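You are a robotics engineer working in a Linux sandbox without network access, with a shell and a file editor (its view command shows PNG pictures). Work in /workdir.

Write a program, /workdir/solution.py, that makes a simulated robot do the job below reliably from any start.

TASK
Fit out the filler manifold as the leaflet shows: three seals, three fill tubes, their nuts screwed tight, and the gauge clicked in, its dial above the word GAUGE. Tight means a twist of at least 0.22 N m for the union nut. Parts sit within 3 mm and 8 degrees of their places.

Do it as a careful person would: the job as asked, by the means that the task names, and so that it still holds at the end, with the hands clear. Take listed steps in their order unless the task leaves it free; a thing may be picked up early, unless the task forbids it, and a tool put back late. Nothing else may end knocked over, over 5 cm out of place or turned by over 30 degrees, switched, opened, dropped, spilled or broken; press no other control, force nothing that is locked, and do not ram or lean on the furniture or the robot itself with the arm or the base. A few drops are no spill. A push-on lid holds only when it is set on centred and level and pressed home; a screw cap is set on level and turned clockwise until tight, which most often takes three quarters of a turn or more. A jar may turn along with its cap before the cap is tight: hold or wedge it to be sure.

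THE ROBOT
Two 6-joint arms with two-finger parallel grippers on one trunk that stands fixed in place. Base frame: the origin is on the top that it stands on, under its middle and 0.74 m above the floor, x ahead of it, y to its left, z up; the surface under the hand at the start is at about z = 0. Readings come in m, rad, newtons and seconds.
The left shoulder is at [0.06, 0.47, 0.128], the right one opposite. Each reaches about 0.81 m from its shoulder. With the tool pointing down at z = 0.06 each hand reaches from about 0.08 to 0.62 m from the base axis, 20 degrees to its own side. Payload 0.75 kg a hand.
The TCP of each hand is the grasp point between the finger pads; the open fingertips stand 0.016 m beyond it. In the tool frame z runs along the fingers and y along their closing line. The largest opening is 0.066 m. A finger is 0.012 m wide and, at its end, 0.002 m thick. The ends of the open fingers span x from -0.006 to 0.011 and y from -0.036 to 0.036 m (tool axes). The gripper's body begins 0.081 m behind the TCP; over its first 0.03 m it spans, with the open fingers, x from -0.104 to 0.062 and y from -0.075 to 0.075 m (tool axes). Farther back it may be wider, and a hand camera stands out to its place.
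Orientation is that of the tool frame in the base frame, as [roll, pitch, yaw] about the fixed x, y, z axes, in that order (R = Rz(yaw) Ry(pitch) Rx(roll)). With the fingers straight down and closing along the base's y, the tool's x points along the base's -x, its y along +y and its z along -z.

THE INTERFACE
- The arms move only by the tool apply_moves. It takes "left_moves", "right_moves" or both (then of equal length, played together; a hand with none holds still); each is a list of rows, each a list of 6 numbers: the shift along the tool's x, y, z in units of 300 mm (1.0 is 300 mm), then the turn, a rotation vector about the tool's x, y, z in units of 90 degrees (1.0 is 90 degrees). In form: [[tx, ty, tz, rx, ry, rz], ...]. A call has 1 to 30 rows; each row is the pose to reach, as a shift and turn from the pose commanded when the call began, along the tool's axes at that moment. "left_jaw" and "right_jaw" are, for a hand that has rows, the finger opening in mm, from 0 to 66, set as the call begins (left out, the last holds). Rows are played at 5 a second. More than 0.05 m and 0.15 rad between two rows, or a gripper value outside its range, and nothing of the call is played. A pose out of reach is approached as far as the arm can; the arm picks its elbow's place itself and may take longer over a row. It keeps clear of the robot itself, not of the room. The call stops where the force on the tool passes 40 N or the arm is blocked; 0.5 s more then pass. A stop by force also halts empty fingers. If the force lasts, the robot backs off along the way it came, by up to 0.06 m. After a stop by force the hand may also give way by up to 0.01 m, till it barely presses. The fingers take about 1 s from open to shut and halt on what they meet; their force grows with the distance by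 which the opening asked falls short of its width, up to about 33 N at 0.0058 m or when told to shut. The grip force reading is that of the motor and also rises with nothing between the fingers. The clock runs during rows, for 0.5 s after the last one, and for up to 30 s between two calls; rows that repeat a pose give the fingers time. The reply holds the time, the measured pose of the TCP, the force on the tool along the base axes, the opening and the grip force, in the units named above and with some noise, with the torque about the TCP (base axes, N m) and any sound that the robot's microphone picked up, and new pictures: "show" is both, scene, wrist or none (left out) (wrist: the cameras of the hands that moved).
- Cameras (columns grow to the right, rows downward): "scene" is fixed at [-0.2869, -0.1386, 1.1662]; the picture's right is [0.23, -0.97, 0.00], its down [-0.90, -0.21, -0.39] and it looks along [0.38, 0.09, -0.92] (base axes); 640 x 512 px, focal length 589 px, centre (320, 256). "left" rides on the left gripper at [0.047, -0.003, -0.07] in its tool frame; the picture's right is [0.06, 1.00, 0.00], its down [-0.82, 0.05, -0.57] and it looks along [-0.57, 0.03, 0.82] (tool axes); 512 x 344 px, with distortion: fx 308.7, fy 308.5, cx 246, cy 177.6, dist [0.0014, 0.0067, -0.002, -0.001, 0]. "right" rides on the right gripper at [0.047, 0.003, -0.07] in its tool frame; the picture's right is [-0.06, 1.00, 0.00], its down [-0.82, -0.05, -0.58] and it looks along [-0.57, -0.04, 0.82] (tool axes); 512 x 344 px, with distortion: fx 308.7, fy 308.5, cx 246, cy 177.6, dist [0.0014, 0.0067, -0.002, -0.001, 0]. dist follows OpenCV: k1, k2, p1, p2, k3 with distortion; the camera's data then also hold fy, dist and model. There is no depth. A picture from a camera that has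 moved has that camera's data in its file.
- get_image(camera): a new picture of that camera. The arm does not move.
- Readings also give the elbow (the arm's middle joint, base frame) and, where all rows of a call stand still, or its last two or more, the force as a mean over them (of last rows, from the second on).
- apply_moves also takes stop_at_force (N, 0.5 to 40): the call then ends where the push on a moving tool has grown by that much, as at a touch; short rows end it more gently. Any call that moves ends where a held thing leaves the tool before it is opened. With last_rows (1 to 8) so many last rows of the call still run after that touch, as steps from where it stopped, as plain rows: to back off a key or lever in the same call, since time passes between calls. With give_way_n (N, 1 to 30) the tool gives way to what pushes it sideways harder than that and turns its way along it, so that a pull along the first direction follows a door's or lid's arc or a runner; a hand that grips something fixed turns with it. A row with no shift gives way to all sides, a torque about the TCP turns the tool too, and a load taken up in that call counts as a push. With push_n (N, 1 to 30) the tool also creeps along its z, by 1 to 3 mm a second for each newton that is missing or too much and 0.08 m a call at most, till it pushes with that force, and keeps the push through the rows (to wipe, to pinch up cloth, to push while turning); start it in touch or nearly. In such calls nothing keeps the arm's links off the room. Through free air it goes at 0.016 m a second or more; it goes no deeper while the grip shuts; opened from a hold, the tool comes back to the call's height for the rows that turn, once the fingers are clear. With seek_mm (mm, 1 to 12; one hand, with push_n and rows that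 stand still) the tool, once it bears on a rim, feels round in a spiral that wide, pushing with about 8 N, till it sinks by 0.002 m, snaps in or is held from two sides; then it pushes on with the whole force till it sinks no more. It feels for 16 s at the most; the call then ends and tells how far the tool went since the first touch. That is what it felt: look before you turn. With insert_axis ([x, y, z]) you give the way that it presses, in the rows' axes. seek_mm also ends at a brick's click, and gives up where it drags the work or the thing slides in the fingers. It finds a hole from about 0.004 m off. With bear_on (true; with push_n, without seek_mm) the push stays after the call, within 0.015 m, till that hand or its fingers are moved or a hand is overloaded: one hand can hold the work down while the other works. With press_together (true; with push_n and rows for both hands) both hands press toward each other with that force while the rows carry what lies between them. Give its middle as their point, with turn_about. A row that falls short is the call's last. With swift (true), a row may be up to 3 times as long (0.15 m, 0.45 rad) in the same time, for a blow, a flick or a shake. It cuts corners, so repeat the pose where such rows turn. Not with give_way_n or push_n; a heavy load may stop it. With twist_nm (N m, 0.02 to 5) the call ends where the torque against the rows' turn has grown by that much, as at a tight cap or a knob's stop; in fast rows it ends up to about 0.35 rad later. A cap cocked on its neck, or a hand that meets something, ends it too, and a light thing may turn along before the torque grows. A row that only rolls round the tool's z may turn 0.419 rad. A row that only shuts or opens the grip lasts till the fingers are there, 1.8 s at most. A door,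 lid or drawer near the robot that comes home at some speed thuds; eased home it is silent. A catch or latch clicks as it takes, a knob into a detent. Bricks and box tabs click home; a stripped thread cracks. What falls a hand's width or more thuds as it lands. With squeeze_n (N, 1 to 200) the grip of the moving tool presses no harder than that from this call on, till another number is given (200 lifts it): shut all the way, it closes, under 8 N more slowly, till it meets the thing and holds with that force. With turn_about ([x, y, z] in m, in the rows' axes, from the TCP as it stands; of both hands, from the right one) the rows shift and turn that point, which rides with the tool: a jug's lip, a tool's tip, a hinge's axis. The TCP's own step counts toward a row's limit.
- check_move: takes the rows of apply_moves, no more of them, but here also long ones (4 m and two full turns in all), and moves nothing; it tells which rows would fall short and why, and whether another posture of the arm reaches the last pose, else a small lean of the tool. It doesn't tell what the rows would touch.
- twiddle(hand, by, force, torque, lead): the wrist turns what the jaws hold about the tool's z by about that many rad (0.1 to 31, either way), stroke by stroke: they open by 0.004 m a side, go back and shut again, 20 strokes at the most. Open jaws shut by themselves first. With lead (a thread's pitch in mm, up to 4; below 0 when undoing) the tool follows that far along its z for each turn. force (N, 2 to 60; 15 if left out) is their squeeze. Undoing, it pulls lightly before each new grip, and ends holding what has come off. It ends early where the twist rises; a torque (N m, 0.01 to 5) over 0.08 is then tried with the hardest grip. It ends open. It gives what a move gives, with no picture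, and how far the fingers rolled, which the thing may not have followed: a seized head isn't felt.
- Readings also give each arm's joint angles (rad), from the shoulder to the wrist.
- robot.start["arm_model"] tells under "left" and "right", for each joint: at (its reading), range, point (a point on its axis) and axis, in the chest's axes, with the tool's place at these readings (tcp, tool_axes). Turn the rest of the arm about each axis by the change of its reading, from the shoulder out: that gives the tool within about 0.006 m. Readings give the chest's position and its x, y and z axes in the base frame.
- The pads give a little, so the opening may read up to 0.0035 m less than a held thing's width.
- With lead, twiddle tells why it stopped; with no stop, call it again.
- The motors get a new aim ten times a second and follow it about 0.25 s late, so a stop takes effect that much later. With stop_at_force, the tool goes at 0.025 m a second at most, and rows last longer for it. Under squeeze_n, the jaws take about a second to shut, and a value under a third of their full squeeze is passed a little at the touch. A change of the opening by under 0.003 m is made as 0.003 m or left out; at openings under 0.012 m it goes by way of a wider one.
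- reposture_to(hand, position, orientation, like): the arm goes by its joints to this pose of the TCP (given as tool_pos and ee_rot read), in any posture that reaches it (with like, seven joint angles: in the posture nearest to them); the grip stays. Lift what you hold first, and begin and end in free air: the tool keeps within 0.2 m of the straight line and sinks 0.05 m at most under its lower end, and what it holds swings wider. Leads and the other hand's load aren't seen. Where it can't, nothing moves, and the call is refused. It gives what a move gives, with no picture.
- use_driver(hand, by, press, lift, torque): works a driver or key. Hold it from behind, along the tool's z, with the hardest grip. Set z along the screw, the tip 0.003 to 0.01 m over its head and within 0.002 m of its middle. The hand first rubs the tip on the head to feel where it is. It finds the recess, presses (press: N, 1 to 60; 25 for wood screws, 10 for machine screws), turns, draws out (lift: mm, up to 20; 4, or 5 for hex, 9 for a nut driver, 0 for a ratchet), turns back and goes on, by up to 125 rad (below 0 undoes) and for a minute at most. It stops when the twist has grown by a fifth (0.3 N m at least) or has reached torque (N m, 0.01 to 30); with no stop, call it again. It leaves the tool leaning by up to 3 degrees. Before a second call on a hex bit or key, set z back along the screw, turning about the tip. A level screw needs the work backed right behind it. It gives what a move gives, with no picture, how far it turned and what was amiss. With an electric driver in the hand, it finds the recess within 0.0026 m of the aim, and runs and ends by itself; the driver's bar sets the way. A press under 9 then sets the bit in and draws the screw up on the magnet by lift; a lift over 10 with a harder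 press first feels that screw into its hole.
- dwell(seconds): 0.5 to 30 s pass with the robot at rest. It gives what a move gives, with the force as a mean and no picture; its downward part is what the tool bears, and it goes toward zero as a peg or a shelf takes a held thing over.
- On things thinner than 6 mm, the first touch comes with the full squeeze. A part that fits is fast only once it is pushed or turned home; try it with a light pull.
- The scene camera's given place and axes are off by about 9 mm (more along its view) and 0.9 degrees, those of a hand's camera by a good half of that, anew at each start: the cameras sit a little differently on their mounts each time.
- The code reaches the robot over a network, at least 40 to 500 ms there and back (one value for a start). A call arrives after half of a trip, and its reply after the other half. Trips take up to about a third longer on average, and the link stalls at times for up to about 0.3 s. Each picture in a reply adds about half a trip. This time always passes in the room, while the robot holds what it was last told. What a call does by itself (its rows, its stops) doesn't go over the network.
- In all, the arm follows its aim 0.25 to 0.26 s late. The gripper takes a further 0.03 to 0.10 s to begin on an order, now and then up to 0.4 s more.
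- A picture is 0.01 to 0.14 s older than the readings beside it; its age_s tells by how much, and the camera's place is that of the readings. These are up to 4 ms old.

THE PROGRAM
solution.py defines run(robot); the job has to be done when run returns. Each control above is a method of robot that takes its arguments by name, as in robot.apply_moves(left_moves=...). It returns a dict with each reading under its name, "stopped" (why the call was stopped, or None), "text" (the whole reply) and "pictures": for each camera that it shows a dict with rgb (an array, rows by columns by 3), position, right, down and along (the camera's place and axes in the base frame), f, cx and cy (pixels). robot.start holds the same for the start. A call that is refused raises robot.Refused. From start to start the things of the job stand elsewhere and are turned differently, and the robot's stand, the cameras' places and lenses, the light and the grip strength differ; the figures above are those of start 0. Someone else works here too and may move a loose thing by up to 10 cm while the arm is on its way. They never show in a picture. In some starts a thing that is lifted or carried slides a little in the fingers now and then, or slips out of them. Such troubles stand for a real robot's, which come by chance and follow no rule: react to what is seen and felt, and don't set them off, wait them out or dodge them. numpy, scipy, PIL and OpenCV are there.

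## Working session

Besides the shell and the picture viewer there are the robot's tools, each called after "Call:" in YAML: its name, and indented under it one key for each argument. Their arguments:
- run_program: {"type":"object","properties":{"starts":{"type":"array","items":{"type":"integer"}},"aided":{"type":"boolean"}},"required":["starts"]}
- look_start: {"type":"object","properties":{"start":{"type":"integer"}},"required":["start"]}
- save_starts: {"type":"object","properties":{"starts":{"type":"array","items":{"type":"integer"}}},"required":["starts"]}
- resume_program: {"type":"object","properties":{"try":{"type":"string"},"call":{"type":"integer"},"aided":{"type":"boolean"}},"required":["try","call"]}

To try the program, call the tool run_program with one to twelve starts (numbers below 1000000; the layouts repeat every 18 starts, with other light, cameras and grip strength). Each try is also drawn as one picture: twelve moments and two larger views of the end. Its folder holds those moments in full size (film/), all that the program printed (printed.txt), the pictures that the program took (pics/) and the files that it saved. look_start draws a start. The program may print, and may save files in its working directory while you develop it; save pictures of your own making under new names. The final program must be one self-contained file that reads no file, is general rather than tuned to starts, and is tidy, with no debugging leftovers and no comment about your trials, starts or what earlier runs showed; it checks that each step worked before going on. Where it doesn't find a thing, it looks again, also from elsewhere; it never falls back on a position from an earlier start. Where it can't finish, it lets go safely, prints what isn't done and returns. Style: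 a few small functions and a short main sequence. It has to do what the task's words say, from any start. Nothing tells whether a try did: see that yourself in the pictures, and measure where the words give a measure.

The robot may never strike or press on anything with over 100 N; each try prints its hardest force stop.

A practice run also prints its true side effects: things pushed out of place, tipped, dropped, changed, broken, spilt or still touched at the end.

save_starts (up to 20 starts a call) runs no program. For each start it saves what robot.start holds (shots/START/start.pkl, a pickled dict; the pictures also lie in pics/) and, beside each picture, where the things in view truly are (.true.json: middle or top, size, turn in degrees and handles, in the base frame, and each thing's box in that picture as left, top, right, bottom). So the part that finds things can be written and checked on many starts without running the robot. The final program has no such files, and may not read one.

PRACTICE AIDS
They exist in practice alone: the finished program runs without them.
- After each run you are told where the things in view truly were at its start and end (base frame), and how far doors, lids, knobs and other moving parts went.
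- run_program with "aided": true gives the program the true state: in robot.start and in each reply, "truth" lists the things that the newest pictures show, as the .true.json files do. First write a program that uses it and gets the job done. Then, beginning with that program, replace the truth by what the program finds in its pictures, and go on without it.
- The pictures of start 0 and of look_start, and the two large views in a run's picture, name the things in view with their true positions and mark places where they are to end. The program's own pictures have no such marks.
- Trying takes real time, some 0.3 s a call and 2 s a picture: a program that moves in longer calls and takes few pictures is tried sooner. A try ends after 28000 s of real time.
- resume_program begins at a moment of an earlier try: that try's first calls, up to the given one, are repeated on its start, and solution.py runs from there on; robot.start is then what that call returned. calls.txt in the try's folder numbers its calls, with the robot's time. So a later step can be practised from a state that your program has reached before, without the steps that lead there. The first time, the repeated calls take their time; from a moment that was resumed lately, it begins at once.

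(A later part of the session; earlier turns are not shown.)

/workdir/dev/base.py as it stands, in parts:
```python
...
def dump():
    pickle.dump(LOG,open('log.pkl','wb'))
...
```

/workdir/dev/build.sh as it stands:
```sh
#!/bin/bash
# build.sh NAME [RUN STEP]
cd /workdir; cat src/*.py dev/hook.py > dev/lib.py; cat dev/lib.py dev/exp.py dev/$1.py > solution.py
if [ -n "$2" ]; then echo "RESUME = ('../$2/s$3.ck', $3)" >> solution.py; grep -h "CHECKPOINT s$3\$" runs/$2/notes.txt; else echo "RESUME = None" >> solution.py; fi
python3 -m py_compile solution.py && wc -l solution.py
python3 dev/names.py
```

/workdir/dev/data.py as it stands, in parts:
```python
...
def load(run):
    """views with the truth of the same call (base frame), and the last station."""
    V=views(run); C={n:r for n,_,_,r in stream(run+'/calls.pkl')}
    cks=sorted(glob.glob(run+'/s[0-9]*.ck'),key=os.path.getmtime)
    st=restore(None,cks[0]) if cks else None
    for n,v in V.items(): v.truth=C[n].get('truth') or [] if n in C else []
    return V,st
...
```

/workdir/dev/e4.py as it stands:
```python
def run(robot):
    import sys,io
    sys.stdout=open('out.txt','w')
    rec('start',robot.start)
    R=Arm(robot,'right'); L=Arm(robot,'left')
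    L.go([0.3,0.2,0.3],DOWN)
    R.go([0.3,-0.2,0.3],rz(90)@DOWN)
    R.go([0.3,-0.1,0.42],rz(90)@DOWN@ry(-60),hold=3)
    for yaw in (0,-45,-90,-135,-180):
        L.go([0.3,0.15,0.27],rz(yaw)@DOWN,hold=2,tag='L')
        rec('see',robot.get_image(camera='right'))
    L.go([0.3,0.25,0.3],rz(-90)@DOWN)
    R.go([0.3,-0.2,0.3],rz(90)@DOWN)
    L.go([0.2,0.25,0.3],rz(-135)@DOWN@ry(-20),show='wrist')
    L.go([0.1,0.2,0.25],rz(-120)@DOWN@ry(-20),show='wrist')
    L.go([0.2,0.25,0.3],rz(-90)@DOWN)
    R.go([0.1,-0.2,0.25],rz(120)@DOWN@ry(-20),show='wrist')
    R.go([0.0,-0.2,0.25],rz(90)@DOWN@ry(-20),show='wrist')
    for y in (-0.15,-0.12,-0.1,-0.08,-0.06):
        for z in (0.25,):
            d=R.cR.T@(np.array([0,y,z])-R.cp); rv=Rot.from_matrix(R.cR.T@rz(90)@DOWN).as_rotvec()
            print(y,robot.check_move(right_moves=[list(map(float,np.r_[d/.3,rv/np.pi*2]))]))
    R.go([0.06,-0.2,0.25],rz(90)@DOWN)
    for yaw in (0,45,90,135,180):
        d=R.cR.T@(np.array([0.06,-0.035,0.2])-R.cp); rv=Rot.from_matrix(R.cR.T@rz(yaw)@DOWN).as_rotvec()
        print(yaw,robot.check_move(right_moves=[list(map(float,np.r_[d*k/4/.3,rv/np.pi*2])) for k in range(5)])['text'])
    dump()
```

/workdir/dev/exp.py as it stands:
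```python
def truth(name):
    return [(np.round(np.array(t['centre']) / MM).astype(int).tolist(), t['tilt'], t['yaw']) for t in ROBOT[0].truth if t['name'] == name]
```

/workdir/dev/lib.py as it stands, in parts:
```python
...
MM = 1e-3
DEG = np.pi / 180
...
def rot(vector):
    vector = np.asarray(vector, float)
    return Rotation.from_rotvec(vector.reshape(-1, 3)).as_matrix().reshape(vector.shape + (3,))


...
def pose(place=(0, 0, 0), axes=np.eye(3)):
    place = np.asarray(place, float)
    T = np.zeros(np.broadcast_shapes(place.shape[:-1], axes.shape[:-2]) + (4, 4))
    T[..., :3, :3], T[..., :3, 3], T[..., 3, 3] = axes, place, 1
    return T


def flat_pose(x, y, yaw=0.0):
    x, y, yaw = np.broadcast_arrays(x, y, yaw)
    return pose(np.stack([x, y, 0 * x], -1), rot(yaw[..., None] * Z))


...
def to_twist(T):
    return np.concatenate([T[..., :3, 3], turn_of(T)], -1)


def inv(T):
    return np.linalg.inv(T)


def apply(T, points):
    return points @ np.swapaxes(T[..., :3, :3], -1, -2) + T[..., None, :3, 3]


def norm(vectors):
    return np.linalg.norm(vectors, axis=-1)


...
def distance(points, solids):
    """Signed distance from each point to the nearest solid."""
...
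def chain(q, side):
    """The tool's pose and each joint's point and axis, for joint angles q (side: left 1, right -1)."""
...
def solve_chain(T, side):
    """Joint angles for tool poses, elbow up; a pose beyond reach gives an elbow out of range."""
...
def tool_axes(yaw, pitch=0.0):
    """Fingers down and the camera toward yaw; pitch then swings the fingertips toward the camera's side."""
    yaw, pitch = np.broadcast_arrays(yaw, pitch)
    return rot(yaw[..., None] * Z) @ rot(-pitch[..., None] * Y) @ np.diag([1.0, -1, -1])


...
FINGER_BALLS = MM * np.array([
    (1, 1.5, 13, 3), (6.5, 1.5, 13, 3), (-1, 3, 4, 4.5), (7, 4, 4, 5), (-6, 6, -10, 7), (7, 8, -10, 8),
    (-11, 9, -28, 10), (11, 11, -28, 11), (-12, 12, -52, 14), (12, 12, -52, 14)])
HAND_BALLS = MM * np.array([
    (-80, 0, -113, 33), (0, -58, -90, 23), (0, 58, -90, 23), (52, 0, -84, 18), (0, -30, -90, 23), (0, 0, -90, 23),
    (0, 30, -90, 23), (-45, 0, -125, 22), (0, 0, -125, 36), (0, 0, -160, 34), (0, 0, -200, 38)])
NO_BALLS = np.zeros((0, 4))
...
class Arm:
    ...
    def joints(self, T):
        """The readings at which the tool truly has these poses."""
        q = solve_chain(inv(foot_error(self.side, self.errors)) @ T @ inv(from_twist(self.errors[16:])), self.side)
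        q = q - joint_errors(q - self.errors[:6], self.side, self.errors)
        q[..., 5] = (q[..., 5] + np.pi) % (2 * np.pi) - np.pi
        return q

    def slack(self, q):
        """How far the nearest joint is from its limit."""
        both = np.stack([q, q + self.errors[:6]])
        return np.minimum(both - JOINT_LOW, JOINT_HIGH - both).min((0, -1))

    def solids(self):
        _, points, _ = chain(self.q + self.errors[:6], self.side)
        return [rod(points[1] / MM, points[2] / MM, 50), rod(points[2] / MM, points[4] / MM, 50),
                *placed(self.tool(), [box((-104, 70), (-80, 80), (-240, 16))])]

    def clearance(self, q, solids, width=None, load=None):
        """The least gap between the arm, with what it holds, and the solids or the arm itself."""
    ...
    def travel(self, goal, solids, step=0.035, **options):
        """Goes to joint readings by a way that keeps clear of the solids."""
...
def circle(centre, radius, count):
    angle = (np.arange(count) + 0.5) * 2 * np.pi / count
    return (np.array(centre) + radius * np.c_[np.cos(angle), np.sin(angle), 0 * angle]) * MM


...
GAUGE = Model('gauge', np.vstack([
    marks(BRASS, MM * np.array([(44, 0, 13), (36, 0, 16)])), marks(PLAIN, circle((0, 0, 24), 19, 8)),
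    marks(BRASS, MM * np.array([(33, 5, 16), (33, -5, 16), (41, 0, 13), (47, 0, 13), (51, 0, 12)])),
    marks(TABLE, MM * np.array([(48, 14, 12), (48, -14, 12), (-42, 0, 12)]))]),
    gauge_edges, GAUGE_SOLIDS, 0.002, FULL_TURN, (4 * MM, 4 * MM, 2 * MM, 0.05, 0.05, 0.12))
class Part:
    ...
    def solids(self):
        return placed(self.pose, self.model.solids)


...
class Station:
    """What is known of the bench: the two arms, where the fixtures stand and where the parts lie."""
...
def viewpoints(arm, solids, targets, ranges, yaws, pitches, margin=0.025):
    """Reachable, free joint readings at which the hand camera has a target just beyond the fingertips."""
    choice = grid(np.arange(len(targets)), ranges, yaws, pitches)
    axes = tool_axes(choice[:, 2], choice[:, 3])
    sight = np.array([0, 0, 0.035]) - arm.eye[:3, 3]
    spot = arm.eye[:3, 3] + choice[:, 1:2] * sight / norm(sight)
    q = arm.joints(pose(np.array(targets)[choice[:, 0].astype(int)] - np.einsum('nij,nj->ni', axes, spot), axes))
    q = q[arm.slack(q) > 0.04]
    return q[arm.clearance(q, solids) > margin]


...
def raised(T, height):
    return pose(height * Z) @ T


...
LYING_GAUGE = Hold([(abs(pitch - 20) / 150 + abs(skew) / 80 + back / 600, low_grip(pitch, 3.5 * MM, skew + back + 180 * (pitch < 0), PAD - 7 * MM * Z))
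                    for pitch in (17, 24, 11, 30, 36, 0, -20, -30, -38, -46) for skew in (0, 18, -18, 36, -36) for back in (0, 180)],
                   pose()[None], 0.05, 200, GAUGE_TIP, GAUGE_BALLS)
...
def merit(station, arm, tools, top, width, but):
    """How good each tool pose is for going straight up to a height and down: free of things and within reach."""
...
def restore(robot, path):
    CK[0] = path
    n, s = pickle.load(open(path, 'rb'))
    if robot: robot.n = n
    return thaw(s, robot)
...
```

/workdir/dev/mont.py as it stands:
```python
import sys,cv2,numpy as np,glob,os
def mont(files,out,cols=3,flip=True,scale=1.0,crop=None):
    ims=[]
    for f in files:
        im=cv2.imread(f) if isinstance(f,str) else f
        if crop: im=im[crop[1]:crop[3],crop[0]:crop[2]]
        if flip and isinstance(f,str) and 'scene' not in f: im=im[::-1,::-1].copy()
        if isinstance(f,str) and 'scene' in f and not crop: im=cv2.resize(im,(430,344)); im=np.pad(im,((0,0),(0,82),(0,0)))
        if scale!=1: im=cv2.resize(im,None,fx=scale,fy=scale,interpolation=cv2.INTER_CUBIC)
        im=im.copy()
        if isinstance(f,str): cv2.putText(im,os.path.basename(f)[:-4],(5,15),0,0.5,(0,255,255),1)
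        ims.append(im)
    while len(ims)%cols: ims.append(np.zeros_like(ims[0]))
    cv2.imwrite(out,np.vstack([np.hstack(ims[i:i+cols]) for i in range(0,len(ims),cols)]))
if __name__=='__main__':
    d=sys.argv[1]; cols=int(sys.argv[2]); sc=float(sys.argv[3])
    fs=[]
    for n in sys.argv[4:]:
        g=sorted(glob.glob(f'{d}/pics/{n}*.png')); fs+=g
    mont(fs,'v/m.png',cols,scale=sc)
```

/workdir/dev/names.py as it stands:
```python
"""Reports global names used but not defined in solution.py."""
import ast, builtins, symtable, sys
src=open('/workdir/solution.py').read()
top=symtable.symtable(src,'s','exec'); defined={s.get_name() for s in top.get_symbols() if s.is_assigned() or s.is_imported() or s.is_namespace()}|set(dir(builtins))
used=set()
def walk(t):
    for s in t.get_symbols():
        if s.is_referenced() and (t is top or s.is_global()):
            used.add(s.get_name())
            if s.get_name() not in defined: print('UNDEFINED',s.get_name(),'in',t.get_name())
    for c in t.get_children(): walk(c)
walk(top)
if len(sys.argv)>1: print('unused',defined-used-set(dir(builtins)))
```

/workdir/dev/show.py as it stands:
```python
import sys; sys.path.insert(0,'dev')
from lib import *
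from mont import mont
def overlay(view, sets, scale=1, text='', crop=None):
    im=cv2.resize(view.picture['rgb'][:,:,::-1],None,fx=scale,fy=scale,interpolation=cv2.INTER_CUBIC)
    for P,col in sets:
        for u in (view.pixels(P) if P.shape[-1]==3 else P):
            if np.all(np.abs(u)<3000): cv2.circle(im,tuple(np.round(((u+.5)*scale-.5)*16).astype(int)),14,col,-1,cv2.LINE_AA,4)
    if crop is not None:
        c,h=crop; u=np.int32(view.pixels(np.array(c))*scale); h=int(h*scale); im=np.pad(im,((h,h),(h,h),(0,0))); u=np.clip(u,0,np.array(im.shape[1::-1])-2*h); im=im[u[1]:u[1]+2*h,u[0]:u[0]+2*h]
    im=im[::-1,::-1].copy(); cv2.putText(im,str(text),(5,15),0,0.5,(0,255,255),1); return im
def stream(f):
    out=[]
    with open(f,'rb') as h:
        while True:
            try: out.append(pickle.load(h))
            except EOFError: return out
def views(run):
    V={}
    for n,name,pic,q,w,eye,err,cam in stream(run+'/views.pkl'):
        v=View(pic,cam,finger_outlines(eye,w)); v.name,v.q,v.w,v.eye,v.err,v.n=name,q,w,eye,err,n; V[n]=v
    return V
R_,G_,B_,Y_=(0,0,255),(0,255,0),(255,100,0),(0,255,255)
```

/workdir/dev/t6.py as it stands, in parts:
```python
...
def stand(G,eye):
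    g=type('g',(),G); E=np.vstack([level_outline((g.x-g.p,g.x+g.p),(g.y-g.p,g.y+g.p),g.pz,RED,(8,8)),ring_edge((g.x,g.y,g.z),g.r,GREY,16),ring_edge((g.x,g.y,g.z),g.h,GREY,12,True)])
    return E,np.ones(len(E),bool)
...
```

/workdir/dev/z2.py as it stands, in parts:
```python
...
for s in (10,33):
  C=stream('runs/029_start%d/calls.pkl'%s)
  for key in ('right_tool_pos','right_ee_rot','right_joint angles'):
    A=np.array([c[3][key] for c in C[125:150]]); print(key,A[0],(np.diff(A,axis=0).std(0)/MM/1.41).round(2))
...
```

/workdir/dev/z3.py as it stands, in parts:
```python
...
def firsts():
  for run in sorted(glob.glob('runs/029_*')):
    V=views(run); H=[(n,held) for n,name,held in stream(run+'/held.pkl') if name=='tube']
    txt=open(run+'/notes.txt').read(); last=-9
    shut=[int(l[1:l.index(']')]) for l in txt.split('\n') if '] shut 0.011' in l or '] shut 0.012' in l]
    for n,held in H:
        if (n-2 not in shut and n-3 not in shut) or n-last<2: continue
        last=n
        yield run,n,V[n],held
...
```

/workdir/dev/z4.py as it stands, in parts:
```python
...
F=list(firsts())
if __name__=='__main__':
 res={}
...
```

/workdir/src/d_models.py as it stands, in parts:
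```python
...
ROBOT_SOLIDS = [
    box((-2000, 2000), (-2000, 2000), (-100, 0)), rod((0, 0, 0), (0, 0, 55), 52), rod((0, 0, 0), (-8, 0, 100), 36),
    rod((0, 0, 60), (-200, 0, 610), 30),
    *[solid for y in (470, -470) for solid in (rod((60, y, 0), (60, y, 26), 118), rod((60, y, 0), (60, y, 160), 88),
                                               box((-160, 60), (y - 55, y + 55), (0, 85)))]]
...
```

```bash
cd /workdir; grep -B9 -A3 "TROUBLE tighten" runs/029_start27/notes.txt | cut -c1-260 | head -30; grep -h -B7 "fell short" runs/029_start{11,20,35}/notes.txt | grep -v again | cut -c1-220 | head -50
```

```text
[365]   sink [-0.648  0.368  2.775] [-0.6, -3.8, 0.3]
[366]   sink [-0.133  0.264  0.38 ] [-2.1, 16.2, 3.3]
[367]   sink [-0.131  0.17   0.299] [-0.5, 15.2, 5.4]
[368]   sink [-0.225  0.165  0.297] [0.3, -10.3, 1.9]
[368] down [-0.225  0.165  0.297]
[370] CHECKPOINT s10
[370] ===== tightening the nut of head 3
[371] drift 0.7895 [-0.282 -0.2    0.024] [0.125 0.35  0.147]
[373] settle 1 [0.156 0.138 0.179]
[377] TROUBLE tighten_nut the right arm was held up: out of reach
[380] drift 0.7895 [-0.241 -0.143  0.025] [0.127 0.348 0.147]
[382] settle 1 [-0.5    0.16   0.978]
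[386] TROUBLE tighten_nut the right arm was held up: out of reach
[389] drift 0.8421 [-0.291 -0.297  0.034] [0.115 0.352 0.147]
[392] settle 2 [-0.342 -0.531  0.771]
[396] TROUBLE tighten_nut the right arm was held up: out of reach
[399] drift 0.8158 [ 0.11  -0.174  0.023] [0.117 0.377 0.147]
[404] settle 4 [0.24  0.183 0.282]
[408] TROUBLE tighten_nut the right arm was held up: out of reach
[411] drift 0.8462 [-0.014 -0.154  0.02 ] [0.114 0.345 0.147]
[415] settle 3 [-0.758 -0.18   0.173]
[419] TROUBLE tighten_nut the right arm was held up: out of reach
[422] drift 0.8205 [-0.215 -0.384  0.026] [0.119 0.349 0.147]
[425] settle 2 [-0.297 -0.055  1.771]
[429] TROUBLE tighten_nut the right arm was held up: out of reach
[433] real 998.339 cpu 34.8089
[95] CHECKPOINT s3
[95] ===== the seal of head 2
[95] plan seal -0.6997 right pitch 0.0 [ 1.668 -0.376  2.725  0.007  0.816 -0.583] [ 1.242  0.458  1.128  0.008  1.582 -0.668]
[95] plan seal -0.6997 right pitch 0.0 [ 1.668 -0.376  2.725  0.007  0.816 -0.583] [ 1.242  0.458  1.128  0.008  1.582 -0.668]
[103] settle 5 [-0.242 -2.628 27.3  ]
[103] TROUBLE fit_seal the right arm fell short
--
[456] CHECKPOINT s11
[456] ===== setting the nut of head 2
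[456] plan nut -0.2175 right pitch 0.0 [ 1.911 -0.336  2.686 -0.01   0.803  0.857] [ 1.247  0.456  1.123 -0.011  1.578  0.887]
[456] plan nut -0.2175 right pitch 0.0 [ 1.911 -0.336  2.686 -0.01   0.803  0.857] [ 1.247  0.456  1.123 -0.011  1.578  0.887]
[464] settle 5 [-0.199 -0.617 23.164]
[464] TROUBLE fit_nut the right arm fell short
[466] plan nut -0.2176 right pitch 0.0001 [ 1.916 -0.34   2.69  -0.002  0.799 -0.715] [ 1.253  0.454  1.125 -0.006  1.574 -0.679]
[466] plan nut -0.2176 right pitch 0.0001 [ 1.916 -0.34   2.69  -0.002  0.799 -0.715] [ 1.253  0.454  1.125 -0.006  1.574 -0.679]
[474] settle 5 [ 0.722 -0.922 20.308]
[474] TROUBLE fit_nut the right arm fell short
--
[490] TROUBLE fit_nut the right arm was held up: stopped in row 5 (right hand): the held thing left the tool; the commanded pose is now the measured one
[493] parts ['gauge', 'seal', 'seal', 'seal', 'tube', 'tube', 'tube', 'nut', 'nut', 'nut']
[493] plan nut -0.2144 right pitch -0.0 [ 0.791 -0.323  2.68  -0.017  0.79  -2.108] [ 1.266  0.454  1.137 -0.019  1.558 -2.155]
[493] plan nut -0.2144 right pitch -0.0 [ 0.791 -0.323  2.68  -0.017  0.79  -2.108] [ 1.266  0.454  1.137 -0.019  1.558 -2.155]
[501] settle 5 [-0.323  0.537 21.442]
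[501] TROUBLE fit_nut the right arm fell short
[503] plan nut -0.2145 right pitch 0.0001 [ 0.774 -0.322  2.679 -0.029  0.792  2.247] [ 1.261  0.455  1.135 -0.028  1.56   2.203]
[503] plan nut -0.2145 right pitch 0.0001 [ 0.774 -0.322  2.679 -0.029  0.792  2.247] [ 1.261  0.455  1.135 -0.028  1.56   2.203]
[513] settle 5 [-0.675  0.23  10.629]
[513] TROUBLE fit_nut the right arm fell short
[515] plan nut -0.2147 right pitch 0.0 [ 0.778 -0.314  2.67  -0.03   0.785  0.856] [ 1.262  0.464  1.122 -0.028  1.558  0.808]
[515] plan nut -0.2147 right pitch 0.0 [ 0.778 -0.314  2.67  -0.03   0.785  0.856] [ 1.262  0.464  1.122 -0.028  1.558  0.808]
[523] settle 5 [-2.659 -3.187 16.71 ]
[523] TROUBLE fit_nut the right arm fell short
```

```bash
cd /workdir; cat > dev/z6.py <<'E'
import sys,glob; sys.path.insert(0,'dev')
from show import *
import lib
st=restore(None,'runs/029_start8/s13.ck')
for a in st.arms: a.width=0.066
g=[p for p in st.parts if p.model is GAUGE][0]
print(to_twist(g.pose)); 
yaw=to_twist(g.pose)[5]+12*DEG
g.pose=flat_pose(.203,-.435,yaw)@pose((-.0145,0,0)); print(to_twist(g.pose), st.stand[:3,3])
arm=st.right; table,*solids=st.solids(arm,g,False)
for cost,grip in LYING_GAUGE.grips:
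    T=g.pose@grip; q=arm.joints(T); q2=arm.joints(raised(T,.04))
    sl=min(arm.slack(q),arm.slack(q2))
    if sl>-0.05: print(round(cost,2),q,'slack %.2f'%sl,'room %.0f'%(arm.clearance(q,solids,0.066,NO_BALLS)/MM),merit(st,arm,T[None],.04,.066,g))
E
python3 dev/z6.py
```

```text
[ 0.24  -0.457 -0.     0.032  0.029 -1.452]
[ 0.198 -0.421  0.     0.     0.    -1.243] [ 0.271 -0.388 -0.   ]
0.02 [ 0.744 -0.341  2.733 -0.375  0.913 -0.929] slack 0.27 room -17 [-inf]
0.32 [-0.055 -0.348  2.737  0.323  0.91   0.939] slack 0.26 room -18 [-inf]
0.24 [ 0.778 -0.419  2.79  -0.421  0.862 -1.173] slack 0.21 room -28 [-inf]
0.54 [ 0.003 -0.283  2.684  0.263  0.954  0.726] slack 0.32 room -12 [-inf]
0.24 [ 0.685 -0.278  2.681 -0.314  0.957 -0.718] slack 0.32 room -12 [-inf]
0.54 [-0.087 -0.427  2.794  0.368  0.858  1.186] slack 0.21 room -28 [-inf]
0.47 [ 0.774 -0.51   2.846 -0.44   0.805 -1.475] slack 0.15 room -29 [-inf]
0.77 [ 0.076 -0.234  2.64   0.195  0.991  0.534] slack 0.36 room -7 [-inf]
0.47 [ 0.611 -0.23   2.637 -0.246  0.994 -0.527] slack 0.36 room -7 [-inf]
0.77 [-0.079 -0.518  2.85   0.384  0.8    1.494] slack 0.15 room -28 [-inf]
0.03 [ 0.869 -0.265  2.712 -0.465  0.977 -0.742] slack 0.29 room -13 [-inf]
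0.33 [-0.183 -0.274  2.718  0.416  0.972  0.745] slack 0.28 room -14 [-inf]
0.25 [ 0.936 -0.359  2.789 -0.543  0.919 -0.928] slack 0.21 room -29 [-inf]
0.55 [-0.096 -0.199  2.649  0.331  1.025  0.583] slack 0.35 room -11 [-inf]
0.25 [ 0.78  -0.192  2.644 -0.379  1.029 -0.581] slack 0.36 room -11 [-inf]
0.55 [-0.248 -0.369  2.795  0.493  0.913  0.934] slack 0.20 room -30 [-inf]
0.48 [ 0.965 -0.477  2.868 -0.601  0.853 -1.167] slack 0.13 room -35 [-inf]
0.78 [ 0.005 -0.142  2.59   0.243  1.069  0.432] slack 0.41 room -7 [-inf]
0.48 [ 0.678 -0.137  2.586 -0.292  1.073 -0.431] slack 0.41 room -7 [-inf]
0.78 [-0.273 -0.491  2.874  0.549  0.846  1.179] slack 0.13 room -35 [-inf]
0.06 [ 0.62  -0.391  2.747 -0.272  0.866 -1.122] slack 0.25 room -20 [-inf]
0.36 [ 0.072 -0.394  2.748  0.217  0.865  1.137] slack 0.25 room -20 [-inf]
0.29 [ 0.632 -0.447  2.785 -0.291  0.829 -1.41 ] slack 0.21 room -26 [-inf]
0.58 [ 0.104 -0.346  2.712  0.182  0.899  0.881] slack 0.29 room -13 [-inf]
0.29 [ 0.587 -0.343  2.711 -0.237  0.9   -0.867] slack 0.29 room -12 [-inf]
0.58 [ 0.061 -0.45   2.786  0.235  0.827  1.427] slack 0.21 room -26 [-inf]
0.51 [ 0.614 -0.506  2.822 -0.284  0.788 -1.746] slack 0.18 room -22 [-inf]
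0.81 [ 0.152 -0.307  2.681  0.136  0.926  0.647] slack 0.32 room -8 [-inf]
0.51 [ 0.538 -0.305  2.68  -0.191  0.927 -0.634] slack 0.32 room -7 [-inf]
0.81 [ 0.081 -0.509  2.823  0.227  0.787  1.764] slack 0.18 room -21 [-inf]
0.07 [ 0.958 -0.187  2.691 -0.52   1.035 -0.611] slack 0.31 room -12 [-inf]
0.37 [-0.276 -0.197  2.699  0.474  1.028  0.609] slack 0.30 room -12 [-inf]
0.29 [ 1.055 -0.286  2.783 -0.618  0.973 -0.75 ] slack 0.22 room -29 [-inf]
0.59 [-0.165 -0.119  2.616  0.373  1.086  0.484] slack 0.38 room -11 [-inf]
0.29 [ 0.846 -0.111  2.61  -0.419  1.092 -0.488] slack 0.39 room -11 [-inf]
0.59 [-0.37  -0.299  2.791  0.572  0.966  0.749] slack 0.21 room -30 [-inf]
0.52 [ 1.121 -0.416  2.879 -0.707  0.909 -0.927] slack 0.12 room -40 [-inf]
0.82 [-0.044 -0.061  2.548  0.273  1.136  0.365] slack 0.45 room -7 [-inf]
0.52 [ 0.725 -0.055  2.542 -0.319  1.141 -0.368] slack 0.46 room -6 [-inf]
0.82 [-0.433 -0.433  2.888  0.659  0.902  0.932] slack 0.11 room -40 [-inf]
0.11 [ 1.033 -0.102  2.667 -0.559  1.092 -0.504] slack 0.33 room -12 [-inf]
0.41 [-0.353 -0.112  2.676  0.515  1.085  0.496] slack 0.32 room -12 [-inf]
0.33 [ 1.156 -0.198  2.771 -0.672  1.028 -0.599] slack 0.23 room -28 [-inf]
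0.63 [-0.222 -0.036  2.583  0.404  1.148  0.405] slack 0.42 room -10 [-inf]
0.33 [ 0.9   -0.027  2.575 -0.448  1.154 -0.412] slack 0.43 room -10 [-inf]
0.63 [-0.475 -0.212  2.782  0.628  1.02   0.591] slack 0.22 room -29 [-inf]
0.56 [ 1.261 -0.328  2.884 -0.781  0.966 -0.716] slack 0.12 room -44 [-inf]
0.86 [-0.085  0.023  2.505  0.295  1.203  0.31 ] slack 0.49 room -7 [-inf]
0.56 [ 0.763  0.029  2.499 -0.34   1.209 -0.317] slack 0.50 room -6 [-inf]
0.86 [-0.578 -0.345  2.895  0.737  0.959  0.713] slack 0.11 room -44 [-inf]
0.13 [ 0.363 -0.431  2.761 -0.028  0.82  -1.546] slack 0.24 room -22 [-inf]
0.43 [ 0.33  -0.426  2.758 -0.029  0.825  1.563] slack 0.24 room -22 [-inf]
0.36 [ 0.362 -0.434  2.763 -0.026  0.821 -1.863] slack 0.24 room -19 [-inf]
0.66 [ 0.332 -0.423  2.756 -0.03   0.824  1.252] slack 0.24 room -17 [-inf]
0.36 [ 0.364 -0.427  2.759 -0.029  0.819 -1.23 ] slack 0.24 room -16 [-inf]
0.66 [ 0.329 -0.43   2.76  -0.027  0.826  1.876] slack 0.24 room -19 [-inf]
0.58 [ 0.358 -0.437  2.765 -0.025  0.823 -2.181] slack 0.23 room -8 [-inf]
0.88 [ 0.335 -0.42   2.754 -0.031  0.822  0.942] slack 0.25 room -8 [-inf]
0.58 [ 0.362 -0.424  2.757 -0.03   0.818 -0.917] slack 0.24 room -7 [-inf]
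0.88 [ 0.331 -0.433  2.763 -0.026  0.827  2.191] slack 0.24 room -7 [-inf]
0.27 [ 0.772 -0.318  2.727 -0.419  0.944  2.271] slack 0.27 room -17 [-inf]
0.57 [-0.089 -0.333  2.737  0.377  0.932 -2.273] slack 0.26 room -18 [-inf]
0.49 [ 0.815 -0.4    2.788 -0.48   0.886  2.047] slack 0.21 room -28 [-inf]
0.79 [-0.026 -0.265  2.68   0.306  0.983 -2.471] slack 0.32 room -11 [-inf]
0.49 [ 0.705 -0.254  2.671 -0.346  0.993  2.464] slack 0.33 room -11 [-inf]
0.79 [-0.127 -0.418  2.799  0.434  0.872 -2.042] slack 0.20 room -28 [-inf]
0.72 [ 0.82  -0.497  2.85  -0.515  0.819  1.767] slack 0.15 room -29 [-inf]
1.02 [ 0.054 -0.213  2.632  0.228  1.025 -2.65 ] slack 0.35 room -5 [-inf]
0.72 [ 0.623 -0.204  2.624 -0.267  1.033  2.64 ] slack 0.35 room -5 [-inf]
1.02 [-0.122 -0.518  2.86   0.462  0.803 -1.747] slack 0.14 room -28 [-inf]
0.33 [ 0.935 -0.198  2.695 -0.523  1.039  2.509] slack 0.31 room -13 [-inf]
0.63 [-0.259 -0.214  2.708  0.486  1.027 -2.522] slack 0.29 room -13 [-inf]
0.56 [ 1.026 -0.294  2.783 -0.623  0.975  2.366] slack 0.22 room -29 [-inf]
0.86 [-0.154 -0.136  2.628  0.384  1.086 -2.651] slack 0.35 room -11 [-inf]
0.56 [ 0.828 -0.124  2.616 -0.421  1.097  2.637] slack 0.35 room -10 [-inf]
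0.86 [-0.346 -0.315  2.798  0.585  0.962 -2.375] slack 0.20 room -30 [-inf]
0.78 [ 1.086 -0.421  2.876 -0.712  0.907  2.182] slack 0.12 room -38 [-inf]
1.08 [-0.038 -0.077  2.561  0.283  1.137 -2.775] slack 0.23 room -5 [-inf]
0.78 [ 0.711 -0.068  2.552 -0.32   1.146  2.76 ] slack 0.23 room -5 [-inf]
1.08 [-0.398 -0.448  2.891  0.672  0.892 -2.181] slack 0.11 room -38 [-inf]
0.39 [ 1.036 -0.084  2.663 -0.573  1.116  2.653] slack 0.33 room -13 [-inf]
0.69 [-0.364 -0.099  2.678  0.538  1.104 -2.673] slack 0.32 room -13 [-inf]
0.61 [ 1.162 -0.178  2.768 -0.691  1.05   2.566] slack 0.23 room -28 [-inf]
0.91 [-0.231 -0.023  2.583  0.423  1.169 -2.757] slack 0.24 room -10 [-inf]
0.61 [ 0.901 -0.011  2.57  -0.458  1.18   2.738] slack 0.25 room -10 [-inf]
0.91 [-0.489 -0.198  2.785  0.657  1.037 -2.585] slack 0.21 room -29 [-inf]
0.84 [ 1.272 -0.304  2.883 -0.807  0.986  2.461] slack 0.12 room -43 [-inf]
1.14 [-0.093  0.035  2.504  0.31   1.226 -2.847] slack 0.15 room -5 [-inf]
0.84 [ 0.763  0.044  2.494 -0.346  1.235  2.829] slack 0.16 room -5 [-inf]
1.14 [-0.594 -0.331  2.9    0.773  0.974 -2.474] slack 0.10 room -44 [-inf]
0.44 [ 1.113  0.039  2.626 -0.603  1.192  2.765] slack 0.22 room -13 [-inf]
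0.74 [-0.446  0.024  2.643  0.57   1.179 -2.79 ] slack 0.21 room -13 [-inf]
0.67 [ 1.268 -0.045  2.745 -0.729  1.12   2.726] slack 0.25 room -26 [-inf]
0.97 [-0.29   0.094  2.536  0.448  1.25  -2.839] slack 0.16 room -11 [-inf]
0.67 [ 0.958  0.105  2.522 -0.482  1.262  2.817] slack 0.17 room -11 [-inf]
0.97 [-0.6   -0.062  2.764  0.697  1.108 -2.752] slack 0.24 room -28 [-inf]
0.89 [ 1.422 -0.151  2.876 -0.858  1.056  2.69 ] slack 0.12 room -47 [-inf]
1.19 [-0.134  0.148  2.448  0.329  1.314 -2.901] slack 0.10 room -5 [-inf]
0.89 [ 0.802  0.157  2.437 -0.364  1.324  2.881] slack 0.10 room -5 [-inf]
1.19 [-0.754 -0.173  2.896  0.826  1.045 -2.716] slack 0.10 room -48 [-inf]
```

```bash
cd /workdir; python3 - <<'E'
import sys; sys.path.insert(0,'/workdir/dev')
from show import *
import re,glob,collections
def odd(t): return [l for l in t.split('\n') if not re.match(r'(t:|(left|right)_|chest|stops so far|(left|right) joints allow)',l)]
for run,a,b in (('029_start20',458,464),('029_start27',374,377),('029_start35',506,512)):
    for c in stream('runs/%s/calls.pkl'%run):
        if a<=c[0]<=b: print(c[0],len(c[2]['right_moves']),c[3]['right_tool_pos'],c[3]['right_joint angles'],c[3]['right_ft_force'],odd(c[3]['text']))
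cnt=collections.Counter()
for run in glob.glob('runs/029_*'):
    for c in stream(run+'/calls.pkl'):
        for l in odd(c[3]['text']): cnt[re.sub(r'[-\d.]+','#',l)[:200]]+=1
for k,v in cnt.most_common(12): print(v,k)
E
```

```text
458 4 [0.0069, -0.3108, 0.0443] [1.902, -0.419, 0.0, 2.642, -0.009, 0.932, 0.85] [-0.9, 1.2, 5.6] ["right hand out of reach, approached as far as the arm can: row 2 (row 2: the arm would meet the robot's body; short by 0.004 m and 0.0 rad)"]
459 3 [0.0069, -0.311, 0.0435] [1.902, -0.417, 0.0, 2.644, -0.009, 0.929, 0.852] [0.4, -1.0, 3.8] ["right hand out of reach, approached as far as the arm can: row 1 (row 1: the arm would meet the robot's body; short by 0.017 m and 0.017 rad)"]
460 2 [0.007, -0.3111, 0.0434] [1.902, -0.417, 0.0, 2.646, -0.009, 0.929, 0.852] [0.3, 0.0, 3.7] ["right hand out of reach, approached as far as the arm can: row 1 (row 1: the arm would meet the robot's body; short by 0.027 m and 0.017 rad)"]
461 2 [0.007, -0.3112, 0.0433] [1.902, -0.417, 0.0, 2.646, -0.009, 0.929, 0.852] [0.7, -1.3, 3.8] ["right hand out of reach, approached as far as the arm can: row 1 (row 1: the arm would meet the robot's body; short by 0.028 m and 0.017 rad)"]
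462 2 [0.007, -0.3112, 0.0433] [1.902, -0.417, 0.0, 2.646, -0.009, 0.929, 0.852] [0.6, 0.0, 4.0] ["right hand out of reach, approached as far as the arm can: row 1 (row 1: the arm would meet the robot's body; short by 0.028 m and 0.017 rad)"]
463 2 [0.007, -0.3113, 0.0432] [1.902, -0.417, 0.0, 2.646, -0.009, 0.929, 0.852] [0.7, 0.0, 3.5] ["right hand out of reach, approached as far as the arm can: row 1 (row 1: the arm would meet the robot's body; short by 0.029 m and 0.017 rad)"]
464 2 [0.0071, -0.3114, 0.0431] [1.902, -0.417, 0.0, 2.646, -0.009, 0.929, 0.852] [0.3, 0.3, 3.5] ["right hand out of reach, approached as far as the arm can: row 1 (row 1: the arm would meet the robot's body; short by 0.028 m and 0.017 rad)"]
374 7 [0.0602, -0.0361, 0.1695] [1.569, 0.265, 0.0, 1.415, 0.002, 1.461, -2.723] [-0.2, -3.6, 1.8] []
375 2 [0.0602, -0.0361, 0.1695] [1.569, 0.265, 0.0, 1.415, 0.002, 1.461, -2.723] [0.5, 1.1, 7.7] []
376 4 [0.0592, -0.0347, 0.1689] [1.571, 0.265, 0.0, 1.415, 0.003, 1.457, -1.67] [-0.7, -1.4, 4.2] []
377 4 [0.0592, -0.0346, 0.1688] [1.571, 0.265, 0.0, 1.415, 0.003, 1.456, -1.585] [-0.9, -0.5, 3.6] ["right hand out of reach, approached as far as the arm can: row 1 (row 1: the arm would meet the robot's body; short by 0.0 m and 0.262 rad)"]
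506 5 [0.184, -0.3508, 0.0575] [0.796, -0.44, 0.0, 2.604, -0.03, 0.993, 2.264] [7.4, 6.2, -1.7] []
507 4 [0.1853, -0.3517, 0.0393] [0.78, -0.389, 0.0, 2.641, -0.024, 0.899, 2.246] [-0.4, 1.7, 6.8] []
508 3 [0.1862, -0.3512, 0.0311] [0.777, -0.356, 0.0, 2.653, -0.024, 0.855, 2.244] [0.1, 2.1, 5.3] ["right hand out of reach, approached as far as the arm can: row 2 (row 2: the arm would meet the robot's body; short by 0.005 m and 0.0 rad)"]
509 2 [0.1861, -0.3513, 0.0309] [0.777, -0.356, 0.0, 2.655, -0.024, 0.855, 2.244] [-0.2, 0.3, 5.4] ["right hand out of reach, approached as far as the arm can: row 1 (row 1: the arm would meet the robot's body; short by 0.017 m and 0.017 rad)"]
510 2 [0.186, -0.3514, 0.0308] [0.777, -0.356, 0.0, 2.655, -0.024, 0.855, 2.244] [-0.2, 1.1, 5.0] ["right hand out of reach, approached as far as the arm can: row 1 (row 1: the arm would meet the robot's body; short by 0.017 m and 0.017 rad)"]
511 2 [0.1859, -0.3515, 0.0307] [0.777, -0.356, 0.0, 2.655, -0.024, 0.855, 2.244] [-0.5, 1.5, 4.5] ["right hand out of reach, approached as far as the arm can: row 1 (row 1: the arm would meet the robot's body; short by 0.017 m and 0.017 rad)"]
512 2 [0.1858, -0.3516, 0.0306] [0.777, -0.356, 0.0, 2.655, -0.024, 0.855, 2.244] [-0.5, 2.2, 5.0] ["right hand out of reach, approached as far as the arm can: row 1 (row 1: the arm would meet the robot's body; short by 0.016 m and 0.017 rad)"]
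49 right hand out of reach, approached as far as the arm can: row # (row #: the arm would meet the robot's body; short by # m and # rad)
6 heard: snap
5 stopped in row # (right hand): the held thing left the tool; the commanded pose is now the measured one
2 stopped in row # (left hand): the held thing left the tool; the commanded pose is now the measured one
2 heard: thud
2 stopped in row # (right hand): the force on the tool passed its limit at # N (the readings are from after the stop); the commanded pose is now the measured one
1 right hand out of reach, approached as far as the arm can: row # (row #: the arm can't take that pose from this posture; short by # m and # rad)
```

```bash
cd /workdir; cat > dev/g3.py <<'E'
@harness
def run(robot):
    robot = robot.robot
    station = Station(robot); arm = station.right; station.fixtures = []
    rng = np.random.default_rng(1); out = []
    def probe(T0, T1):
        steps = inv(chain(arm.aim, -1)[0]) @ np.array([T0, T1])
        rows = to_twist(steps) / np.repeat([0.3, np.pi / 2], 3)
        try: r = robot.check_move(right_moves=rows.tolist())
        except robot.Refused as e: r = {'text': 'REFUSED ' + str(e)}
        out.append((T0, T1, r['text']))
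    for centre, heading, n in (((0.06, -0.47), 45, 420), ((0.06, -0.47), 110, 200), ((0, 0), 0, 330)):
        home = (0.06 + .22 * np.cos(heading * DEG), -0.47 + .22 * np.sin(heading * DEG), 0.2) if centre[1] else (0.12, -0.05, 0.3)
        q = solve_chain(pose(home, tool_axes(0.)), -1); q[5] = 0
        arm.travel(q, ROBOT_SOLIDS); yaw0 = np.arctan2(*chain(q, -1)[0][1::-1, 0]); k = 0
        while k < n:
            r, th = (rng.uniform(0.09, 0.23), (heading + rng.uniform(-45, 40)) * DEG) if centre[1] else (rng.uniform(0.03, 0.17), rng.uniform(-140, 60) * DEG)
            axes = tool_axes(yaw0 + rng.uniform(-2.7, 2.7), rng.choice([0, 0, 1]) * rng.uniform(-46, 46 if centre[1] else 70) * DEG)
            p = np.array([centre[0] + r * np.cos(th), centre[1] + r * np.sin(th), 0.012])
            T1 = pose(p, axes); T0 = raised(T1, 0.17 if centre[1] else 0.3)
            qs = solve_chain(np.array([T0, T1]), -1)
            if arm.slack(qs).min() < 0.02 or arm.clearance(qs[0], ROBOT_SOLIDS[1:]) < 0 or not -0.04 < arm.clearance(qs[1], ROBOT_SOLIDS[1:]) < 0.05: continue
            probe(T0, T1); k += 1
    pickle.dump(out, open('probes.pkl', 'wb'))
    for o in out[:4]: print(o[2])
E
dev/build.sh g3
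```

```text
1682 solution.py
```

Call:
run_program:
  starts: [0]

```text
start 0: the program ran to its end; ended at 260 s after 953 calls; force stops 0; side effects: none; picture: runs/030_start0/film.png
truly, at the start (base frame, m): tube seal middle [0.374, -0.033, 0.005], turned 160.0 degrees; fill tube middle [0.135, 0.26, 0.089], turned -90.0 degrees; tube seal middle [0.085, -0.097, 0.005], turned 148.0 degrees; fill tube middle [0.2, 0.26, 0.089], turned -90.0 degrees; tube seal middle [0.102, -0.197, 0.005], turned 59.0 degrees; fill tube middle [0.265, 0.26, 0.089], turned -90.0 degrees; union nut middle [0.091, -0.31, 0.012], turned -39.0 degrees; union nut middle [0.201, -0.285, 0.012], turned -139.0 degrees; union nut middle [0.015, -0.246, 0.012], turned 47.0 degrees; pressure gauge middle [0.275, -0.48, 0.012], turned 135.0 degrees; leaflet middle [0.462, -0.394, 0.133], turned -89.0 degrees
truly, at the end (base frame, m): tube seal middle [0.374, -0.033, 0.005], turned 160.0 degrees; fill tube middle [0.135, 0.26, 0.089], turned -90.0 degrees; tube seal middle [0.085, -0.097, 0.005], turned 148.0 degrees; fill tube middle [0.2, 0.26, 0.089], turned -90.0 degrees; tube seal middle [0.102, -0.197, 0.005], turned 59.0 degrees; fill tube middle [0.265, 0.26, 0.089], turned -90.0 degrees; union nut middle [0.091, -0.31, 0.012], turned -39.0 degrees; union nut middle [0.201, -0.285, 0.012], turned -139.0 degrees; union nut middle [0.015, -0.246, 0.012], turned 47.0 degrees
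every row is in reach
right hand would fall short: row 2 (row 2: the arm would meet the robot's body; short by 0.068 m and 0.0 rad; no clear posture reaches the last pose from here; it does with the tool turned by [-0.506, -0.157, 0.035] rad about the base axes)
right hand would fall short: row 2 (row 2: the arm would meet the robot's body; short by 0.096 m and 0.0 rad; no clear posture reaches the last pose from here)
right hand would fall short: row 2 (row 2: the arm would meet the robot's body; short by 0.088 m and 0.0 rad; no clear posture reaches the last pose from here)
```

```bash
cd /workdir; cat > dev/g4.py <<'E'
import sys,re,collections; sys.path.insert(0,'dev')
from show import *
P=pickle.load(open('runs/030_start0/probes.pkl','rb'))
B,F=[],[]; cnt=collections.Counter()
for T0,T1,t in P:
    cnt[re.sub(r'[-\d.]+','#',t)[:110]]+=1
    m=re.match(r"right hand would fall short: row 2 \(row 2: the arm would meet the robot's body; short by ([\d.]+) m and ([\d.]+) rad",t)
    if m and float(m[2])<0.01: B.append(raised(T1,float(m[1]))); F+= [raised(T1,h) for h in np.arange(float(m[1])+.006,T0[2,3]-T1[2,3],.02)]
    elif 'every row' in t: F+=[raised(T1,h) for h in np.arange(0,T0[2,3]-T1[2,3],.02)]
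B,F=np.array(B),np.array(F)
if __name__=='__main__':
    for k,v in cnt.most_common(6): print(v,k)
    print(len(B),len(F))
    finger=FINGER_BALLS+[0,.033,0,0]; balls=np.vstack([HAND_BALLS,finger,finger*[1,-1,1,1]])
    names=['mastfoot','mast1','mast2','','','','plate','column','back']
    D=np.stack([distance(apply(B,balls[:,:3]),[s])-balls[:,3] for s in ROBOT_SOLIDS[1:]],-1)
    pairs=collections.defaultdict(list)
    for d in D:
        i,j=np.unravel_index(d.argmin(),d.shape); pairs[(i if i<11 else 11+(i-11)%10,j)].append(d.min()/MM)
    for k in sorted(pairs,key=lambda k:k[::-1]):
        v=pairs[k]; print(names[k[1]],(balls[k[0]]/MM).round(),len(v),np.percentile(v,[0,25,50,75,100]).round())
E
python3 dev/g4.py
```

```text
501 right hand would fall short: row # (row #: the arm would meet the robot's body; short by # m and # rad; no cle
419 every row is in reach
11 right hand would fall short: row # (row #: the arm would meet the robot's body; short by # m and # rad; anothe
11 right hand would fall short: row #, # (row #: the arm would meet the robot's body; short by # m and # rad; no 
7 right hand would fall short: row #, # (row #: the arm would meet the robot's body; short by # m and # rad; ano
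1 right hand would fall short: row #, # (row #: joint # at its end (# is at the shoulder); short by # m and # ra
511 7986
mastfoot [ 1. 34. 13.  3.] 2 [-4. -4. -4. -4. -4.]
mastfoot [ 6. 34. 13.  3.] 5 [-4. -4. -3. -1.  0.]
mastfoot [ 7. 37.  4.  5.] 6 [-2. -1. -0.  0.  3.]
mastfoot [ -6.  39. -10.   7.] 3 [-3. -1. -0.  0.  1.]
mastfoot [  7.  41. -10.   8.] 4 [-3. -3. -2. -1.  1.]
mastfoot [-11.  42. -28.  10.] 6 [1. 1. 2. 3. 4.]
mastfoot [ 11.  44. -28.  11.] 6 [-3. -2. -1.  1.  1.]
mast1 [  0. -58. -90.  23.] 1 [-1. -1. -1. -1. -1.]
mast1 [ 52.   0. -84.  18.] 2 [-9. -8. -7. -5. -4.]
mast1 [ 1. 34. 13.  3.] 3 [3. 4. 5. 6. 8.]
mast1 [ 6. 34. 13.  3.] 3 [3. 3. 3. 4. 5.]
mast1 [-1. 36.  4.  4.] 4 [2. 2. 3. 3. 4.]
mast1 [ 7. 37.  4.  5.] 2 [0. 1. 1. 2. 2.]
mast1 [ -6.  39. -10.   7.] 1 [5. 5. 5. 5. 5.]
mast1 [-11.  42. -28.  10.] 4 [-2.  1.  3.  4.  6.]
mast1 [ 11.  44. -28.  11.] 1 [5. 5. 5. 5. 5.]
mast2 [ -80.    0. -113.   33.] 43 [-10.  -3.   2.   6.  12.]
mast2 [  0. -58. -90.  23.] 7 [-8. -2.  2.  7. 11.]
mast2 [  0.  58. -90.  23.] 12 [-13.  -4.   4.   7.  11.]
mast2 [ 52.   0. -84.  18.] 19 [-7. -5. -3. -1.  2.]
mast2 [ 1. 34. 13.  3.] 2 [5. 5. 6. 6. 6.]
mast2 [ 6. 34. 13.  3.] 1 [2. 2. 2. 2. 2.]
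mast2 [-11.  42. -28.  10.] 3 [ 2.  7. 12. 12. 12.]
mast2 [ 11.  44. -28.  11.] 10 [-0.  6.  7. 11. 12.]
mast2 [-12.  45. -52.  14.] 1 [7. 7. 7. 7. 7.]
plate [ 1. 34. 13.  3.] 2 [10. 11. 12. 12. 13.]
plate [ 6. 34. 13.  3.] 3 [16. 16. 16. 18. 20.]
plate [-1. 36.  4.  4.] 1 [12. 12. 12. 12. 12.]
plate [ 7. 37.  4.  5.] 3 [11. 16. 20. 21. 23.]
plate [ -6.  39. -10.   7.] 2 [ 4.  6.  8. 10. 11.]
plate [  7.  41. -10.   8.] 4 [ 6. 10. 12. 13. 15.]
column [ -80.    0. -113.   33.] 19 [-40. -19.  -2.   5.  14.]
column [  0. -58. -90.  23.] 45 [-18.  -7.   3.   9.  19.]
column [  0.  58. -90.  23.] 53 [-23.  -2.   4.   6.  23.]
column [ 52.   0. -84.  18.] 40 [-26. -13.  -3.   3.  15.]
column [   0.    0. -160.   34.] 1 [10. 10. 10. 10. 10.]
column [ 1. 34. 13.  3.] 4 [-10.  12.  19.  22.  28.]
column [ 6. 34. 13.  3.] 8 [-12.   4.   9.  16.  21.]
column [ -6.  39. -10.   7.] 4 [-30. -27. -17.  -5.   3.]
column [  7.  41. -10.   8.] 2 [-27. -27. -26. -26. -25.]
column [-11.  42. -28.  10.] 11 [-25. -22. -15.  -1.  22.]
column [ 11.  44. -28.  11.] 35 [-33. -25. -18.  -9.  23.]
column [-12.  45. -52.  14.] 50 [-22. -16.  -9.  -5.   9.]
column [ 12.  45. -52.  14.] 60 [-20. -12.  -7.  -1.  12.]
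back [ -80.    0. -113.   33.] 2 [13. 14. 15. 16. 17.]
back [  0. -58. -90.  23.] 1 [10. 10. 10. 10. 10.]
back [ 52.   0. -84.  18.] 1 [7. 7. 7. 7. 7.]
back [ 7. 37.  4.  5.] 1 [14. 14. 14. 14. 14.]
back [  7.  41. -10.   8.] 3 [12. 12. 13. 13. 14.]
back [ 11.  44. -28.  11.] 3 [10. 10. 10. 12. 14.]
back [ 12.  45. -52.  14.] 2 [11. 12. 13. 13. 14.]
```

```bash
cd /workdir; cat > dev/g5.py <<'E'
from g4 import *
finger=FINGER_BALLS+[0,.033,0,0]; balls=np.vstack([HAND_BALLS,finger,finger*[1,-1,1,1]])
def pts(T): return apply(T,balls[:,:3]).reshape(-1,3),np.tile(balls[:,3],len(T))
near=lambda T:T[norm(T[:,:2,3]-[.06,-.47])<.25]
F_,B_=near(F),near(B)
ims=[]
for frame in ('base','link'):
  for z in (.02,.05,.08,.11,.15):
    im=np.full((300,300,3),255,np.uint8)
    for T,col in ((F_,(200,200,200)),):
        P,r=pts(T); P=P-[.06,-.47,0]
        if frame=='link':
            h=np.repeat(solve_chain(T,-1)[:,0],len(balls)); P=np.einsum('nij,nj->ni',rot(-h[:,None]*Z),P)
        rr=r**2-(P[:,2]-z)**2; ok=rr>0
        for p,a in zip(P[ok],np.sqrt(rr[ok])): cv2.circle(im,(int(130+p[0]*1000),int(170-p[1]*1000)),int(a*1000),col,-1)
    for R in (50,88,118): cv2.circle(im,(130,170),R,(0,0,255),1)
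    cv2.putText(im,'%s z=%d'%(frame,z*1000),(5,290),0,.5,(0,0,0),1); ims.append(im)
mont(ims,'v/m.png',5)
E
python3 dev/g5.py
```

```text
(no output)
```

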